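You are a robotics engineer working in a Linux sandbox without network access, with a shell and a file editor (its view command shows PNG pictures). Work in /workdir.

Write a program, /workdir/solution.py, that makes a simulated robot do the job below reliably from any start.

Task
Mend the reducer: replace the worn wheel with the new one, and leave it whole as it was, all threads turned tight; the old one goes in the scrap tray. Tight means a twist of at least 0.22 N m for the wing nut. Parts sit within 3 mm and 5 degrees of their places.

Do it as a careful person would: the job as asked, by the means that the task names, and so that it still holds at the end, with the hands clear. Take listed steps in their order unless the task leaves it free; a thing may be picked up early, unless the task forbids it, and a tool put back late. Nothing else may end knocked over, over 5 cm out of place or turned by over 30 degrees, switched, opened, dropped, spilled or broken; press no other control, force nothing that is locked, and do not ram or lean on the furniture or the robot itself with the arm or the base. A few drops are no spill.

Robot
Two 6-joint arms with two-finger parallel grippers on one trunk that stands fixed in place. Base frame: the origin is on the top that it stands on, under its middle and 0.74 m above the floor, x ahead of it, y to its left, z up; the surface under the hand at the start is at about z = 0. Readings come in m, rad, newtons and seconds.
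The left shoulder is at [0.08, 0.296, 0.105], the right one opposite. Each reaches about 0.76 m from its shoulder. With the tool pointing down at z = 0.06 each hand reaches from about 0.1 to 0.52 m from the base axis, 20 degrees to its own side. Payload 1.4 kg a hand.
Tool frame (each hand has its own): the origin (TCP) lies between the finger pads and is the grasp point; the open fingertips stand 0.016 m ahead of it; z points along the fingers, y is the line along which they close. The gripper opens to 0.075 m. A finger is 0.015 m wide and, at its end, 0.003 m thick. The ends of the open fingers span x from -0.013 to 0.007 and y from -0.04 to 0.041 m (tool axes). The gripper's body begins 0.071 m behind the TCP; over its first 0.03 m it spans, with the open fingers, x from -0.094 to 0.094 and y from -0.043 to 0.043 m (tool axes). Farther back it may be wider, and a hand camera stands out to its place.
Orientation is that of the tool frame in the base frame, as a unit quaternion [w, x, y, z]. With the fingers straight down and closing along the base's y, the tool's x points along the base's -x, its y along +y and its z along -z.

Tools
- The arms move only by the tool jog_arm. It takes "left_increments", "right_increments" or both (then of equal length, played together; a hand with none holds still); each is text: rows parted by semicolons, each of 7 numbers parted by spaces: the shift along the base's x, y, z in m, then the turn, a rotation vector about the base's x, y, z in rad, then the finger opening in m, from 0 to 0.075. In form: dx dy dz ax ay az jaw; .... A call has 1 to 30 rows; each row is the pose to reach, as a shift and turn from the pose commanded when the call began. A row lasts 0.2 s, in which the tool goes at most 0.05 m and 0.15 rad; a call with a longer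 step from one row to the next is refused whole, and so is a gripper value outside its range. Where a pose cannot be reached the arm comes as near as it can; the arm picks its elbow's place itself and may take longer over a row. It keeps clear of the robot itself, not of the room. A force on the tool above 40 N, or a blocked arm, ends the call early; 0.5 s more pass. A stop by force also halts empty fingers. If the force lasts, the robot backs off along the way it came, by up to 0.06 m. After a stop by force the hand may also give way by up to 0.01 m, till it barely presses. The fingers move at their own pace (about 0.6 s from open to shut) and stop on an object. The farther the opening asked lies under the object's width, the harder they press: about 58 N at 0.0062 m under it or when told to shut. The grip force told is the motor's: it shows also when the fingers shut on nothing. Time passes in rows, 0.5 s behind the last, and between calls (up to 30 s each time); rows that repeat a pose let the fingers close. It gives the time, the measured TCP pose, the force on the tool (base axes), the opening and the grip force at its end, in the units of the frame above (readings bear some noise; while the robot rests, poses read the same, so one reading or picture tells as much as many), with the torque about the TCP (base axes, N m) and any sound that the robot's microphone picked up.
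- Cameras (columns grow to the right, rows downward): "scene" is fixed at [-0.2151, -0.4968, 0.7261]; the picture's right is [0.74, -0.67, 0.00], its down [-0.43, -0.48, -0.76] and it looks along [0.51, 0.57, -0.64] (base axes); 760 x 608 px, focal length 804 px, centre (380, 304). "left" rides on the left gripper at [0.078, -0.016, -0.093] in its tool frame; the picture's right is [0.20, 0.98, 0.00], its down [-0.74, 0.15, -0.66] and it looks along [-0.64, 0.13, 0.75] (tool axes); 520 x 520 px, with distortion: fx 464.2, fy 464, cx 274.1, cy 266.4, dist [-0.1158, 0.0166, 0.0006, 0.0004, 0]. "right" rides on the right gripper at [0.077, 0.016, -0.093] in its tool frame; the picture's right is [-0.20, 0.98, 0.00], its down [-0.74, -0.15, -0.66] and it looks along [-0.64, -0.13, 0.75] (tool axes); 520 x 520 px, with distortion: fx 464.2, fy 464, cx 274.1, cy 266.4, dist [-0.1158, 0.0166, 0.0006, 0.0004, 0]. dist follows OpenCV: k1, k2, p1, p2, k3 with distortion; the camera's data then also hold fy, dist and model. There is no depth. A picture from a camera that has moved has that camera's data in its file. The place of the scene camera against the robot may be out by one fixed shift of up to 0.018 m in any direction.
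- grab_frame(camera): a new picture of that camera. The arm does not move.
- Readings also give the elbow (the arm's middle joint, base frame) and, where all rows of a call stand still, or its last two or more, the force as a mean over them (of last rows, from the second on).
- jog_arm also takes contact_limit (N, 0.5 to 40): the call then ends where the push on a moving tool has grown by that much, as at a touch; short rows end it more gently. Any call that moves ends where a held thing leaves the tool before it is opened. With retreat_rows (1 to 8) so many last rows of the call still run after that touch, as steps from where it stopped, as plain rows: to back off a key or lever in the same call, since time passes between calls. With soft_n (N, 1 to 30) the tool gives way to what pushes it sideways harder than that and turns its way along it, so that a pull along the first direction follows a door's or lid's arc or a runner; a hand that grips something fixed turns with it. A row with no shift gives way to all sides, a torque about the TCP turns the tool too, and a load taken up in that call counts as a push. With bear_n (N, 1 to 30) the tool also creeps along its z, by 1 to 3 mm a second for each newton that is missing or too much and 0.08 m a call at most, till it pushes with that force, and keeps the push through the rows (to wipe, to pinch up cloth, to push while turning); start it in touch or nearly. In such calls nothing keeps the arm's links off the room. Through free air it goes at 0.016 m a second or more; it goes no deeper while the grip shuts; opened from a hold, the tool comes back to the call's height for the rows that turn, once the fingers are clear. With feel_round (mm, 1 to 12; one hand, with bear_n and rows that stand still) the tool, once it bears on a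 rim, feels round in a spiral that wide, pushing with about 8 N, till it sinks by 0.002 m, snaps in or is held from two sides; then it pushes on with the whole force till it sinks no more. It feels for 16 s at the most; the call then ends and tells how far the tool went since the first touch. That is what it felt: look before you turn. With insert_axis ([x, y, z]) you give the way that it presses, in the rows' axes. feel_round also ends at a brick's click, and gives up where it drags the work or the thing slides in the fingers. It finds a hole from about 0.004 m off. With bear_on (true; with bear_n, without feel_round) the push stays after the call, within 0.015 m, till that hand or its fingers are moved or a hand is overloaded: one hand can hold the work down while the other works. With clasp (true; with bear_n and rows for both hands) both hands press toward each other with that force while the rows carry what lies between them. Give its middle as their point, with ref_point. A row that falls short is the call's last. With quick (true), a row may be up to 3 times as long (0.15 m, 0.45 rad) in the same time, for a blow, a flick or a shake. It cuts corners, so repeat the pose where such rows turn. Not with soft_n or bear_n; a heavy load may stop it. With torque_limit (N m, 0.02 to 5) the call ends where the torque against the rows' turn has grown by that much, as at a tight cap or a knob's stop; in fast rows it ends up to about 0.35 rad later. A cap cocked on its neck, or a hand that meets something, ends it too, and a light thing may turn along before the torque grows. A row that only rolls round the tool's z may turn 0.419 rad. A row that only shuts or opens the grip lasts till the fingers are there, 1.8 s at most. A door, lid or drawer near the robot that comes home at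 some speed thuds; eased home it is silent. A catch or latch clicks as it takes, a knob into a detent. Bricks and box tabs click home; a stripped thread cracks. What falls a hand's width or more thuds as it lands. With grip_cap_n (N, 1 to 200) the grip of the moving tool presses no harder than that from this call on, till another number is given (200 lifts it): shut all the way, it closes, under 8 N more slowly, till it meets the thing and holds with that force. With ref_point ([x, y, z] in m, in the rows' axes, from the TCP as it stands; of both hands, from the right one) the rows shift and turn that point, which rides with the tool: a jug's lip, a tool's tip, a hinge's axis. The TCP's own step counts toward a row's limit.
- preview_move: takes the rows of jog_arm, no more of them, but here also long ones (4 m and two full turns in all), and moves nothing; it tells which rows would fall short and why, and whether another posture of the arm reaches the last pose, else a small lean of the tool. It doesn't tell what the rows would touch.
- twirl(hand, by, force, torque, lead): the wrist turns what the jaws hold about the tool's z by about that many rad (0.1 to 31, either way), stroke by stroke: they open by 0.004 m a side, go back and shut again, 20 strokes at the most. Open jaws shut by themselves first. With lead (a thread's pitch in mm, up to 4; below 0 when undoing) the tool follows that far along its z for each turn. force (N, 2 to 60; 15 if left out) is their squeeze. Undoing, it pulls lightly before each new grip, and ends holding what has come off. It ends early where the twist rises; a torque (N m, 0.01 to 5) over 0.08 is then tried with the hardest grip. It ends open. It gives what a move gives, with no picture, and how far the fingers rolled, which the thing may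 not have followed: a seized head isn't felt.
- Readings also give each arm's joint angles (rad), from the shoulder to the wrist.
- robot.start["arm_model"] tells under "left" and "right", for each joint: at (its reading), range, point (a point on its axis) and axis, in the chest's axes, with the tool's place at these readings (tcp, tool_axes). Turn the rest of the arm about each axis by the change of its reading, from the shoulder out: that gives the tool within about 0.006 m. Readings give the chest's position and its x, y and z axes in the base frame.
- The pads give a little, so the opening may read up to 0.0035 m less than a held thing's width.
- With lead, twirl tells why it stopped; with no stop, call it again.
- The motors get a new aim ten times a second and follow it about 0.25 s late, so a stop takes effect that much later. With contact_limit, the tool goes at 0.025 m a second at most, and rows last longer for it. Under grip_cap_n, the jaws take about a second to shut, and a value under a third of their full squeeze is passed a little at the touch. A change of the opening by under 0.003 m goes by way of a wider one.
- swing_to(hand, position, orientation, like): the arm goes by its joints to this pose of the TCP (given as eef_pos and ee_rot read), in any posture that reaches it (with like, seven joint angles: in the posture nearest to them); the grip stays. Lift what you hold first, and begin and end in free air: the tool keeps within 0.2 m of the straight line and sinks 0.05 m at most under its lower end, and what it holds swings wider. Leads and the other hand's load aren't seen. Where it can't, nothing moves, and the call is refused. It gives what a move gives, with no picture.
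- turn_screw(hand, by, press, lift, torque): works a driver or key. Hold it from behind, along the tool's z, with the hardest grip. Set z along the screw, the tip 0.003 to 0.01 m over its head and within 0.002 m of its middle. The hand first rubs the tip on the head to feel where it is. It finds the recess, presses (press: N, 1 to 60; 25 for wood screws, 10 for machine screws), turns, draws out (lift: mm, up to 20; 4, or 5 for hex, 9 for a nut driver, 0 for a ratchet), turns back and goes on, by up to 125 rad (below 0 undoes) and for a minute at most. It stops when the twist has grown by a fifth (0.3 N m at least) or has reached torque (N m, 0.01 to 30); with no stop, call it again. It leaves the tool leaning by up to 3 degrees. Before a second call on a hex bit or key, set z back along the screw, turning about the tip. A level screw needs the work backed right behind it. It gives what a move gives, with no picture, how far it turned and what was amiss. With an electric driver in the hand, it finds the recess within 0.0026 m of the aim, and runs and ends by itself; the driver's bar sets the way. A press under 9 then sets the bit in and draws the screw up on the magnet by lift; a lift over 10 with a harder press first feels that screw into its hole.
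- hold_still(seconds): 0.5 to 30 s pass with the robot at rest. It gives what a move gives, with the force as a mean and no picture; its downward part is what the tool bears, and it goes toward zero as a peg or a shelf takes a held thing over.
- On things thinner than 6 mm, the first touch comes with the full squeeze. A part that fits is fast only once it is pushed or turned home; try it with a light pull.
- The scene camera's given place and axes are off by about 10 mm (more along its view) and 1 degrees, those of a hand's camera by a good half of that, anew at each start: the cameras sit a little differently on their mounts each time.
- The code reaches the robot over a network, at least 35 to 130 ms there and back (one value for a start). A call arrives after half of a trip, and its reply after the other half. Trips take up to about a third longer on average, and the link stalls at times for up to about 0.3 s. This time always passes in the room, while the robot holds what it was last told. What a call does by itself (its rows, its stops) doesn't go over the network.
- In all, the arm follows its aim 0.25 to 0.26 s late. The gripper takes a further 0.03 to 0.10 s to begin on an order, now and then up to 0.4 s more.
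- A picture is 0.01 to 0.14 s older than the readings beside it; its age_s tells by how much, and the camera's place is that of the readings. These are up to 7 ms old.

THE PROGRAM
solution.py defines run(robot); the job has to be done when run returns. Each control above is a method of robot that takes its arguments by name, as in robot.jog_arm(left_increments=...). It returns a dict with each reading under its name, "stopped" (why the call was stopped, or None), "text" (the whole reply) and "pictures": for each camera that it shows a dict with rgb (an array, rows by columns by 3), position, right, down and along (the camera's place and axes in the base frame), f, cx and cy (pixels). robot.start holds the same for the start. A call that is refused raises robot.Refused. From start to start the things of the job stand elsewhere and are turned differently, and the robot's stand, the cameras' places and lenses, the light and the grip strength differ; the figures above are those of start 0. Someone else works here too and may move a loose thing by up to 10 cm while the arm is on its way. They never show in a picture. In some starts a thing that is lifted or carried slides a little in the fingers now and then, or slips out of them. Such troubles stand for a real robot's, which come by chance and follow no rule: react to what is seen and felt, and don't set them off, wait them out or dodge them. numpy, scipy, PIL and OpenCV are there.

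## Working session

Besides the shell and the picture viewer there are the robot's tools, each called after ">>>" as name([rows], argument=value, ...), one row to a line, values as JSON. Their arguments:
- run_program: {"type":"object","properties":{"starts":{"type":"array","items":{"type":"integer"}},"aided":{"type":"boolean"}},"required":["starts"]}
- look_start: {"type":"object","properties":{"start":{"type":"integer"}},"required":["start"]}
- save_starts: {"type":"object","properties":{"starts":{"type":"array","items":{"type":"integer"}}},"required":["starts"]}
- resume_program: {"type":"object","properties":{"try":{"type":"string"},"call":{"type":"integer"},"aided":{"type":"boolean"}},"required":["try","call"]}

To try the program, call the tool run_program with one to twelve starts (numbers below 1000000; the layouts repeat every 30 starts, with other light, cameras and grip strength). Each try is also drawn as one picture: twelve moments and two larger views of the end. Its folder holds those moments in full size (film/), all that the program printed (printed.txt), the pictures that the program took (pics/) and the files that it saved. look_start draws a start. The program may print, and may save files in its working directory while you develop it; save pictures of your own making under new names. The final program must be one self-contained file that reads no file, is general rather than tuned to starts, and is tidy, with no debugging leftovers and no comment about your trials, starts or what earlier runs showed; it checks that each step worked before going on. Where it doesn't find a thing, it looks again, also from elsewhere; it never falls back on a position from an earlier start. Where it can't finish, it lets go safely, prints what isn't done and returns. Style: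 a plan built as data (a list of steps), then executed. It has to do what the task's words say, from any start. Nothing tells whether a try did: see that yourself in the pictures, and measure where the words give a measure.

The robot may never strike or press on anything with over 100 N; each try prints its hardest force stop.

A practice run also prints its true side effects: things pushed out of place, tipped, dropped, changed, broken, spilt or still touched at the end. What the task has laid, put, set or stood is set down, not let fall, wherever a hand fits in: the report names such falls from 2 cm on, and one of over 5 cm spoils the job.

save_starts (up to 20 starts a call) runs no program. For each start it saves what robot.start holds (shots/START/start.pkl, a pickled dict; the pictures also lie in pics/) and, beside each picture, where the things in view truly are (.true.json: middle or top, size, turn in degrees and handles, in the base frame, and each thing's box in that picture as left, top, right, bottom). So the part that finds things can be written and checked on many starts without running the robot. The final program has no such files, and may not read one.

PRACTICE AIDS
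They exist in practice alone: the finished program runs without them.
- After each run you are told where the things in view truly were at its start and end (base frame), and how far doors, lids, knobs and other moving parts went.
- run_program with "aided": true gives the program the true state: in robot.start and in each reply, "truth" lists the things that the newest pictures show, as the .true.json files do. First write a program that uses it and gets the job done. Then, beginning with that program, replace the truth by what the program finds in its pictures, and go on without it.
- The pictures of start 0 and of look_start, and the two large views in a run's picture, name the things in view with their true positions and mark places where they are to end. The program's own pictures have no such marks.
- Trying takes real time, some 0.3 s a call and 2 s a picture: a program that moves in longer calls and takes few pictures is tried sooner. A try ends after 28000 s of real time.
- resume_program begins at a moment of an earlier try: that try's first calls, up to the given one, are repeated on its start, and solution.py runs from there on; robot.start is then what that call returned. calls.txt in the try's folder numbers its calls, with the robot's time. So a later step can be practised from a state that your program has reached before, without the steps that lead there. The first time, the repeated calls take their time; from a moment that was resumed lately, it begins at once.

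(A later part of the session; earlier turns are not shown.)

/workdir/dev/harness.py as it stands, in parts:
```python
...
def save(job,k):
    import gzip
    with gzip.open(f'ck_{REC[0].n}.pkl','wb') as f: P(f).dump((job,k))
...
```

>>> run_program(starts=[360,372,373,374,375,376,377,378,379,380,381,382], aided=true)

```text
start 360: the program ran to its end; ended at 745 s after 543 calls; force stops 0; side effects: none; picture: runs/045_start360/film.png
truly, at the start (base frame, m): keyed shaft middle [0.22, 0.15, 0.047], turned -180.0 degrees; new wheel middle [0.069, 0.161, 0.016], turned 97.0 degrees; side cover middle [0.22, 0.15, 0.061], turned -90.0 degrees; wing nut middle [0.18, 0.19, 0.069], turned -90.0 degrees; wing nut middle [0.26, 0.11, 0.069], turned -90.0 degrees; scrap tray top [0.194, -0.069, 0.004], turned 83.0 degrees; leaflet middle [0.49, 0.27, 0.133], turned -88.0 degrees; reducer housing middle [0.227, 0.14, 0.036], turned -90.0 degrees; scrap tray middle [0.194, -0.069, 0.018], turned 83.0 degrees
truly, at the end (base frame, m): keyed shaft middle [0.22, 0.15, 0.047], turned 180.0 degrees; side cover middle [0.22, 0.15, 0.061], turned -90.0 degrees; wing nut middle [0.18, 0.19, 0.069], turned 87.0 degrees; wing nut middle [0.26, 0.11, 0.069], turned -98.0 degrees; worn wheel middle [0.193, -0.069, 0.02], turned 162.0 degrees; scrap tray top [0.194, -0.069, 0.004], turned 83.0 degrees; reducer housing middle [0.227, 0.14, 0.036], turned -90.0 degrees; leaflet middle [0.49, 0.27, 0.133], turned -88.0 degrees; scrap tray middle [0.194, -0.069, 0.018], turned 83.0 degrees
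end: call 543, 745 s (real 1558)

start 372: the program ran to its end; ended at 814 s after 557 calls; force stops 0; side effects: none; picture: runs/045_start372/film.png
truly, at the start (base frame, m): keyed shaft middle [0.22, 0.15, 0.047], turned -180.0 degrees; new wheel middle [0.256, -0.017, 0.016], turned -101.0 degrees; side cover middle [0.22, 0.15, 0.061], turned -90.0 degrees; wing nut middle [0.18, 0.19, 0.069], turned -90.0 degrees; wing nut middle [0.26, 0.11, 0.069], turned -90.0 degrees; scrap tray top [0.226, -0.175, 0.004], turned -95.0 degrees; leaflet middle [0.432, 0.176, 0.133], turned -89.0 degrees; reducer housing middle [0.227, 0.14, 0.036], turned -90.0 degrees; scrap tray middle [0.226, -0.175, 0.018], turned -95.0 degrees
truly, at the end (base frame, m): keyed shaft middle [0.22, 0.15, 0.047], turned -180.0 degrees; side cover middle [0.22, 0.15, 0.061], turned -90.0 degrees; wing nut middle [0.18, 0.19, 0.069], turned 95.0 degrees; wing nut middle [0.26, 0.11, 0.069], turned -85.0 degrees; scrap tray middle [0.226, -0.175, 0.018], turned -95.0 degrees; reducer housing middle [0.227, 0.14, 0.036], turned -90.0 degrees; leaflet middle [0.432, 0.176, 0.133], turned -89.0 degrees
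end: call 557, 814 s (real 1589)

start 373: the program ran to its end; ended at 928 s after 650 calls; force stops 0; side effects: none; picture: runs/045_start373/film.png
truly, at the start (base frame, m): keyed shaft middle [0.22, 0.05, 0.047], turned -180.0 degrees; new wheel middle [0.256, -0.101, 0.016], turned 32.0 degrees; side cover middle [0.22, 0.05, 0.061], turned -90.0 degrees; wing nut middle [0.18, 0.09, 0.069], turned -90.0 degrees; wing nut middle [0.26, 0.01, 0.069], turned -90.0 degrees; scrap tray top [0.309, -0.249, 0.004], turned -89.0 degrees; scrap tray middle [0.309, -0.249, 0.018], turned -89.0 degrees; leaflet middle [0.473, 0.137, 0.133], turned -81.0 degrees; reducer housing middle [0.227, 0.04, 0.036], turned -90.0 degrees
truly, at the end (base frame, m): keyed shaft middle [0.22, 0.05, 0.047], turned 180.0 degrees; side cover middle [0.22, 0.05, 0.061], turned -90.0 degrees; wing nut middle [0.18, 0.09, 0.069], turned 72.0 degrees; wing nut middle [0.26, 0.01, 0.069], turned 83.0 degrees; worn wheel middle [0.312, -0.251, 0.02], turned 113.0 degrees; scrap tray top [0.309, -0.249, 0.004], turned -89.0 degrees; scrap tray middle [0.309, -0.249, 0.018], turned -89.0 degrees; leaflet middle [0.473, 0.137, 0.133], turned -81.0 degrees; reducer housing middle [0.227, 0.04, 0.036], turned -90.0 degrees
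put the worn wheel in the scrap tray: the right arm was stopped: stopped in row 8 (right hand): the held thing left the tool; the commanded pose is now the measured one
end: call 650, 928 s (real 1717)

start 374: the program ran to its end; ended at 833 s after 601 calls; force stops 0; side effects: none; picture: runs/045_start374/film.png
truly, at the start (base frame, m): keyed shaft middle [0.22, 0.05, 0.047], turned -180.0 degrees; new wheel middle [0.078, -0.078, 0.016], turned -171.0 degrees; side cover middle [0.22, 0.05, 0.061], turned -90.0 degrees; wing nut middle [0.18, 0.09, 0.069], turned -90.0 degrees; wing nut middle [0.26, 0.01, 0.069], turned -90.0 degrees; scrap tray top [0.247, -0.281, 0.004], turned -61.0 degrees; scrap tray middle [0.247, -0.281, 0.018], turned -61.0 degrees; leaflet middle [0.451, 0.134, 0.133], turned -91.0 degrees; reducer housing middle [0.227, 0.04, 0.036], turned -90.0 degrees
truly, at the end (base frame, m): keyed shaft middle [0.22, 0.05, 0.047], turned 180.0 degrees; side cover middle [0.22, 0.05, 0.061], turned -91.0 degrees; wing nut middle [0.181, 0.09, 0.069], turned 74.0 degrees; wing nut middle [0.26, 0.01, 0.069], turned 83.0 degrees; worn wheel middle [0.25, -0.282, 0.02], turned 69.0 degrees; scrap tray top [0.247, -0.281, 0.004], turned -61.0 degrees; scrap tray middle [0.247, -0.281, 0.018], turned -61.0 degrees; leaflet middle [0.451, 0.134, 0.133], turned -91.0 degrees; reducer housing middle [0.227, 0.04, 0.036], turned -90.0 degrees
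take off the second wing nut: the fingers lost the second wing nut
end: call 601, 833 s (real 1664)

start 375: the program ran to its end; ended at 765 s after 546 calls; force stops 0; side effects: none; picture: runs/045_start375/film.png
truly, at the start (base frame, m): keyed shaft middle [0.22, 0.15, 0.047], turned -180.0 degrees; new wheel middle [0.344, 0.152, 0.016], turned 9.0 degrees; side cover middle [0.22, 0.15, 0.061], turned -90.0 degrees; wing nut middle [0.18, 0.19, 0.069], turned -90.0 degrees; wing nut middle [0.26, 0.11, 0.069], turned -90.0 degrees; scrap tray top [0.174, -0.099, 0.004], turned 100.0 degrees; leaflet middle [0.539, 0.143, 0.133], turned -88.0 degrees; reducer housing middle [0.227, 0.14, 0.036], turned -90.0 degrees; scrap tray middle [0.174, -0.099, 0.018], turned 100.0 degrees
truly, at the end (base frame, m): keyed shaft middle [0.22, 0.15, 0.047], turned -180.0 degrees; side cover middle [0.22, 0.15, 0.061], turned -90.0 degrees; wing nut middle [0.18, 0.19, 0.069], turned 92.0 degrees; wing nut middle [0.26, 0.11, 0.069], turned 99.0 degrees; worn wheel middle [0.173, -0.102, 0.02], turned 150.0 degrees; scrap tray top [0.174, -0.099, 0.004], turned 100.0 degrees; reducer housing middle [0.227, 0.14, 0.036], turned -90.0 degrees; scrap tray middle [0.174, -0.099, 0.018], turned 100.0 degrees; leaflet middle [0.539, 0.143, 0.133], turned -88.0 degrees
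end: call 546, 765 s (real 1485)

start 376: the program ran to its end; ended at 664 s after 528 calls; force stops 0; side effects: none; picture: runs/045_start376/film.png
truly, at the start (base frame, m): keyed shaft middle [0.22, 0.15, 0.047], turned -180.0 degrees; new wheel middle [0.282, 0.0, 0.016], turned 49.0 degrees; side cover middle [0.22, 0.15, 0.061], turned -90.0 degrees; wing nut middle [0.18, 0.19, 0.069], turned -90.0 degrees; wing nut middle [0.26, 0.11, 0.069], turned -90.0 degrees; scrap tray top [0.311, -0.201, 0.004], turned -91.0 degrees; scrap tray middle [0.311, -0.201, 0.018], turned -91.0 degrees; leaflet middle [0.491, 0.252, 0.133], turned -74.0 degrees; reducer housing middle [0.227, 0.14, 0.036], turned -90.0 degrees
truly, at the end (base frame, m): keyed shaft middle [0.22, 0.15, 0.047], turned -179.0 degrees; side cover middle [0.22, 0.15, 0.061], turned -90.0 degrees; wing nut middle [0.236, 0.222, 0.011], turned 161.0 degrees; wing nut middle [0.23, 0.503, 0.011], turned 50.0 degrees; worn wheel middle [0.313, -0.201, 0.02], turned 99.0 degrees; scrap tray top [0.311, -0.201, 0.004], turned -91.0 degrees; scrap tray middle [0.311, -0.201, 0.018], turned -91.0 degrees; reducer housing middle [0.227, 0.141, 0.036], turned -90.0 degrees; leaflet middle [0.513, 0.131, 0.133], turned -76.0 degrees
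fit the cover: the left arm was stopped: stopped in row 7 (left hand): the held thing left the tool; the commanded pose is now the measured one
put on the first wing nut: the left arm was stopped: stopped in row 17 (left hand): the held thing left the tool; the commanded pose is now the measured one
put on the first wing nut: the hand has no room for the first wing nut
put on the first wing nut: the hand has no room for the first wing nut
put on the first wing nut: the hand has no room for the first wing nut
put on the first wing nut: the hand has no room for the first wing nut
put on the first wing nut: the hand has no room for the first wing nut
put on the first wing nut: the hand has no room for the first wing nut
GAVE UP
end: call 528, 664 s (real 1126)

start 377: the program ran to its end; ended at 734 s after 532 calls; force stops 0; side effects: none; picture: runs/045_start377/film.png
truly, at the start (base frame, m): keyed shaft middle [0.22, -0.15, 0.047], turned -180.0 degrees; new wheel middle [0.162, -0.023, 0.016], turned 53.0 degrees; side cover middle [0.22, -0.15, 0.061], turned -90.0 degrees; wing nut middle [0.18, -0.11, 0.069], turned -90.0 degrees; wing nut middle [0.26, -0.19, 0.069], turned -90.0 degrees; scrap tray top [0.185, -0.517, 0.004], turned -123.0 degrees; leaflet middle [0.514, -0.207, 0.133], turned -86.0 degrees; reducer housing middle [0.227, -0.16, 0.036], turned -90.0 degrees; scrap tray middle [0.185, -0.517, 0.018], turned -123.0 degrees
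truly, at the end (base frame, m): keyed shaft middle [0.22, -0.15, 0.047], turned 180.0 degrees; side cover middle [0.22, -0.15, 0.061], turned -90.0 degrees; wing nut middle [0.18, -0.11, 0.069], turned 15.0 degrees; wing nut middle [0.26, -0.19, 0.069], turned 166.0 degrees; worn wheel middle [0.185, -0.516, 0.02], turned 77.0 degrees; scrap tray middle [0.185, -0.517, 0.018], turned -123.0 degrees; reducer housing middle [0.227, -0.159, 0.036], turned -90.0 degrees; leaflet middle [0.514, -0.207, 0.133], turned -86.0 degrees
end: call 532, 734 s (real 1490)

start 378: the program ran to its end; ended at 889 s after 634 calls; force stops 0; side effects: none; picture: runs/045_start378/film.png
truly, at the start (base frame, m): keyed shaft middle [0.22, 0.05, 0.047], turned -180.0 degrees; new wheel middle [0.2, -0.091, 0.016], turned 124.0 degrees; side cover middle [0.22, 0.05, 0.061], turned -90.0 degrees; wing nut middle [0.18, 0.09, 0.069], turned -90.0 degrees; wing nut middle [0.26, 0.01, 0.069], turned -90.0 degrees; scrap tray top [0.304, -0.261, 0.004], turned -82.0 degrees; scrap tray middle [0.304, -0.261, 0.018], turned -82.0 degrees; leaflet middle [0.545, 0.126, 0.133], turned -88.0 degrees; reducer housing middle [0.227, 0.04, 0.036], turned -90.0 degrees
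truly, at the end (base frame, m): keyed shaft middle [0.22, 0.05, 0.047], turned -180.0 degrees; side cover middle [0.22, 0.049, 0.061], turned -90.0 degrees; wing nut middle [0.18, 0.09, 0.069], turned 73.0 degrees; wing nut middle [0.26, 0.01, 0.069], turned 77.0 degrees; worn wheel middle [0.301, -0.263, 0.02], turned 78.0 degrees; scrap tray top [0.304, -0.261, 0.004], turned -82.0 degrees; scrap tray middle [0.304, -0.261, 0.018], turned -82.0 degrees; reducer housing middle [0.227, 0.04, 0.036], turned -90.0 degrees; leaflet middle [0.545, 0.126, 0.133], turned -88.0 degrees
take off the cover: the place for the cover is taken
end: call 634, 889 s (real 1664)

start 379: the program ran to its end; ended at 833 s after 590 calls; force stops 0; side effects: none; picture: runs/045_start379/film.png
truly, at the start (base frame, m): keyed shaft middle [0.22, 0.15, 0.047], turned -180.0 degrees; new wheel middle [0.335, -0.015, 0.016], turned 113.0 degrees; side cover middle [0.22, 0.15, 0.061], turned -90.0 degrees; wing nut middle [0.18, 0.19, 0.069], turned -90.0 degrees; wing nut middle [0.26, 0.11, 0.069], turned -90.0 degrees; scrap tray top [0.337, -0.194, 0.004], turned -105.0 degrees; leaflet middle [0.505, 0.205, 0.133], turned -91.0 degrees; scrap tray middle [0.337, -0.194, 0.018], turned -105.0 degrees; reducer housing middle [0.227, 0.14, 0.036], turned -90.0 degrees
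truly, at the end (base frame, m): keyed shaft middle [0.22, 0.15, 0.047], turned -180.0 degrees; side cover middle [0.22, 0.15, 0.061], turned -90.0 degrees; wing nut middle [0.18, 0.19, 0.069], turned 93.0 degrees; wing nut middle [0.26, 0.11, 0.069], turned -80.0 degrees; worn wheel middle [0.338, -0.194, 0.02], turned 104.0 degrees; scrap tray top [0.337, -0.194, 0.004], turned -105.0 degrees; scrap tray middle [0.337, -0.194, 0.018], turned -105.0 degrees; reducer housing middle [0.227, 0.14, 0.036], turned -90.0 degrees; leaflet middle [0.505, 0.205, 0.133], turned -91.0 degrees
end: call 590, 833 s (real 1555)

start 380: the program ran to its end; ended at 890 s after 617 calls; force stops 0; side effects: none; picture: runs/045_start380/film.png
truly, at the start (base frame, m): keyed shaft middle [0.22, 0.1, 0.047], turned -180.0 degrees; new wheel middle [0.251, -0.071, 0.016], turned -124.0 degrees; side cover middle [0.22, 0.1, 0.061], turned -90.0 degrees; wing nut middle [0.18, 0.14, 0.069], turned -90.0 degrees; wing nut middle [0.26, 0.06, 0.069], turned -90.0 degrees; leaflet middle [0.542, 0.185, 0.133], turned -94.0 degrees; scrap tray middle [0.216, -0.239, 0.018], turned -78.0 degrees; reducer housing middle [0.227, 0.09, 0.036], turned -90.0 degrees
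truly, at the end (base frame, m): keyed shaft middle [0.22, 0.1, 0.047], turned 180.0 degrees; side cover middle [0.22, 0.1, 0.061], turned -90.0 degrees; wing nut middle [0.18, 0.14, 0.069], turned 83.0 degrees; wing nut middle [0.26, 0.06, 0.069], turned -89.0 degrees; worn wheel middle [0.218, -0.242, 0.02], turned 91.0 degrees; scrap tray middle [0.216, -0.239, 0.018], turned -78.0 degrees; reducer housing middle [0.227, 0.09, 0.036], turned -90.0 degrees; leaflet middle [0.542, 0.185, 0.133], turned -94.0 degrees
fit the cover: the left arm was stopped: stopped in row 9 (left hand): the held thing left the tool; the commanded pose is now the measured one
end: call 617, 890 s (real 1680)

start 381: the program ran to its end; ended at 788 s after 575 calls; force stops 0; side effects: none; picture: runs/045_start381/film.png
truly, at the start (base frame, m): keyed shaft middle [0.22, 0.15, 0.047], turned -180.0 degrees; new wheel middle [0.344, 0.147, 0.016], turned 28.0 degrees; side cover middle [0.22, 0.15, 0.061], turned -90.0 degrees; wing nut middle [0.18, 0.19, 0.069], turned -90.0 degrees; wing nut middle [0.26, 0.11, 0.069], turned -90.0 degrees; scrap tray top [0.167, -0.137, 0.004], turned -112.0 degrees; reducer housing middle [0.227, 0.14, 0.036], turned -90.0 degrees; leaflet middle [0.532, 0.03, 0.133], turned -97.0 degrees; scrap tray middle [0.167, -0.137, 0.018], turned -112.0 degrees
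truly, at the end (base frame, m): keyed shaft middle [0.22, 0.15, 0.047], turned -179.0 degrees; side cover middle [0.22, 0.15, 0.061], turned -90.0 degrees; wing nut middle [0.18, 0.19, 0.069], turned 74.0 degrees; wing nut middle [0.26, 0.11, 0.069], turned 87.0 degrees; worn wheel middle [0.167, -0.138, 0.02], turned -153.0 degrees; scrap tray top [0.167, -0.137, 0.004], turned -112.0 degrees; reducer housing middle [0.227, 0.14, 0.036], turned -90.0 degrees; scrap tray middle [0.167, -0.137, 0.018], turned -112.0 degrees; leaflet middle [0.532, 0.03, 0.133], turned -97.0 degrees
end: call 575, 788 s (real 1514)

start 382: the program ran to its end; ended at 898 s after 629 calls; force stops 0; side effects: none; picture: runs/045_start382/film.png
truly, at the start (base frame, m): keyed shaft middle [0.22, 0.05, 0.047], turned -180.0 degrees; new wheel middle [0.277, -0.136, 0.016], turned 131.0 degrees; side cover middle [0.22, 0.05, 0.061], turned -90.0 degrees; wing nut middle [0.18, 0.09, 0.069], turned -90.0 degrees; wing nut middle [0.26, 0.01, 0.069], turned -90.0 degrees; scrap tray top [0.235, -0.31, 0.004], turned -59.0 degrees; leaflet middle [0.496, 0.15, 0.133], turned -84.0 degrees; scrap tray middle [0.235, -0.31, 0.018], turned -59.0 degrees; reducer housing middle [0.227, 0.04, 0.036], turned -90.0 degrees
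truly, at the end (base frame, m): keyed shaft middle [0.22, 0.05, 0.047], turned -177.0 degrees; side cover middle [0.22, 0.05, 0.061], turned -90.0 degrees; wing nut middle [0.18, 0.09, 0.069], turned 75.0 degrees; wing nut middle [0.26, 0.01, 0.069], turned 84.0 degrees; worn wheel middle [0.233, -0.313, 0.02], turned 71.0 degrees; scrap tray top [0.235, -0.31, 0.004], turned -59.0 degrees; scrap tray middle [0.235, -0.31, 0.018], turned -59.0 degrees; reducer housing middle [0.227, 0.04, 0.036], turned -90.0 degrees; leaflet middle [0.496, 0.15, 0.133], turned -84.0 degrees
end: call 629, 898 s (real 1730)
```

```bash
cd /workdir && dev/ctx.sh 045_374 'fingers lost' 8 5; sed -n 262,271p src/b_vision.py; sed -n 1,130p src/a_geometry.py | grep -E "^def |^import|^from|^[A-Z]" | tr '\n' ';'; python3 - <<'E'
from PIL import Image
import glob
f=sorted(glob.glob('/workdir/runs/045_start376/film/*'))
W=Image.new('RGB',(1140,456))
for i,k in enumerate((0,-1)): W.paste(Image.open(f[k]).resize((570,456)),(570*i,0))
W.save('/workdir/pics/a.png')
E
```

```text
[122 198s] stroke_for 3.839724354387525 second wing nut [275.1 15.1 58.3] y-89.3
[123 200s] travel left hand [276.9 15.2 99. ] y-89.2 l0.3 w 43.8 calls 1
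[124 200s] sight True sc 0.86 n130 reducer [234.9 54.8 0. ] y0.2 TRUE [220 50 4] y180.0 l0
[127 202s] sight True sc 0.92 n134 reducer [234.9 54.8 0. ] y0.2 TRUE [220 50 4] y180.0 l0
[130 205s] shut left hand [275.5 14.9 73.8] y-89.4 l0.1 w 12.7 calls 1 second wing nut [275. 14.9 58.3] y-89.4
[130 205s] grasp second wing nut [275. 14.9 58.3] y-89.4
[137 236s] spin by 19.87 M -0.10 w 12.7 second wing nut [275. 14.9 61.4] y-30.7
[138 236s] sight True sc 0.86 n113 reducer [235.6 55.2 0. ] y0.2 TRUE [220 50 4] y180.0 l0
[143 258s] !!!! TROUBLE the fingers lost the second wing nut
[143 258s] recover ...
[145 261s] travel left hand [278. 21.6 111.4] y38.6 l0.6 w 30.6 calls 1
[145 261s] recover 
[146 264s] travel left hand [269.4 26.6 100.7] y-52.7 l0.2 w 75.0 calls 1
[147 264s] sight True sc 0.87 n163 reducer [235.5 54.9 0. ] y0.1 TRUE [220 50 4] y180.0 l0


def likely_poses(shot, shape, guesses, others, reach, count=3):
    """The best of some guessed poses, each shifted on its level by up to `reach` pixels."""
    outlines = [traced(shot, shape, inv(shot.camera) @ T, others)[1:] for T in guesses]
    for _, k, shift in slide(shot, outlines, reach)[:count]:
        middle = apply(guesses[k], shape.edges[:, :3].mean(0))
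        yield pose(shot.on_level(shot.pixels(middle) + shift, middle[2])[0] - middle) @ guesses[k]


The job is a list of steps (make_plan, at the end), which run() works through.  Things are found;Lengths are in millimetres and angles in radians; metres appear only in the;import copy;import itertools;import re;from collections import namedtuple;import cv2;import numpy as np;from scipy.spatial import ConvexHull;from scipy.spatial.transform import Rotation;DEG = np.pi / 180;UP = np.array([0.0, 0.0, 1.0]);DOWN = np.diag([-1.0, 1.0, -1.0]);def rot(vector):;def rotvec(R):;def rz(angle):;def pose(p=(0, 0, 0), R=np.eye(3)):;def upright(x, y, z=0.0, yaw=0.0):;def inv(T):;def apply(T, points):;def gap(A, B):;def nudged(T, step):;def raised(T, height):;def yaw_of(T):;def level(T):;def turned(T, angle):;def heading(angle):;def angle_of(vector):;def lean_of(T):;def wrap(angle, period=2 * np.pi):;def norm(vectors):;def unit(vectors):;def ring(radius, z, at=(0, 0), count=24):;def rounded_square(half, radius, z):;def box(xs, ys, zs):;
```

View /workdir/pics/a.png

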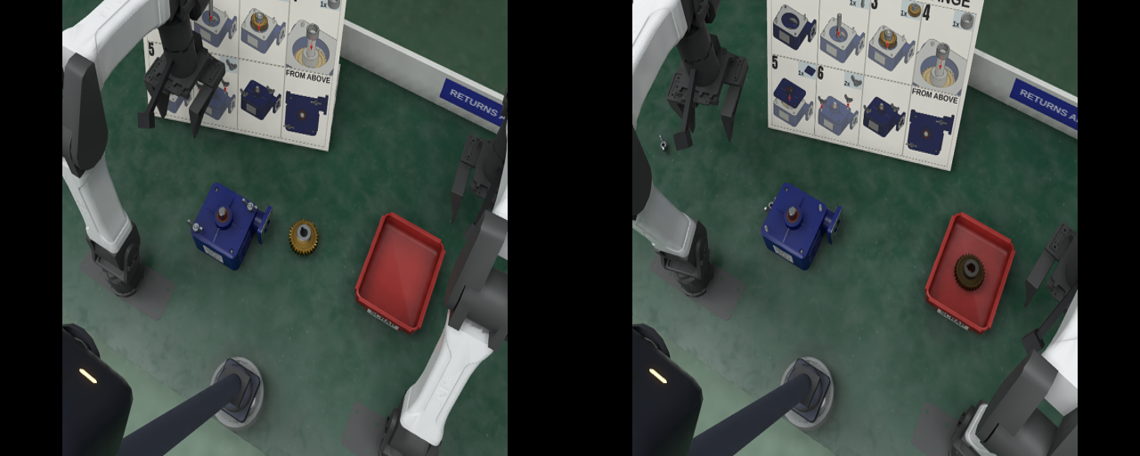

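```bash
cd /workdir && wc -l src/*.py && diff -r src dev/src_044 && echo same && ls runs | tail -30 && cat mk.sh
```

```text
  130 src/a_geometry.py
  373 src/b_vision.py
  120 src/c_shapes.py
   43 src/d_chain.py
  260 src/e_arm.py
  164 src/f_things.py
  344 src/g_bench.py
  516 src/h_job.py
   50 src/i_run.py
 2000 total
same
041_start326
041_start327
041_start328
041_start331
042_start326
043_start327
044_start360
044_start361
044_start362
044_start363
044_start364
044_start365
044_start366
044_start367
044_start368
044_start369
044_start370
044_start371
045_start360
045_start372
045_start373
045_start374
045_start375
045_start376
045_start377
045_start378
045_start379
045_start380
045_start381
045_start382
#!/bin/bash
cd /workdir; (cat src/*.py dev/harness.py; for a in "$@"; do echo "$a"; done) > solution.py; python3 -m pyflakes solution.py 2>/dev/null | head; python3 -c "import ast;ast.parse(open('solution.py').read())"
```

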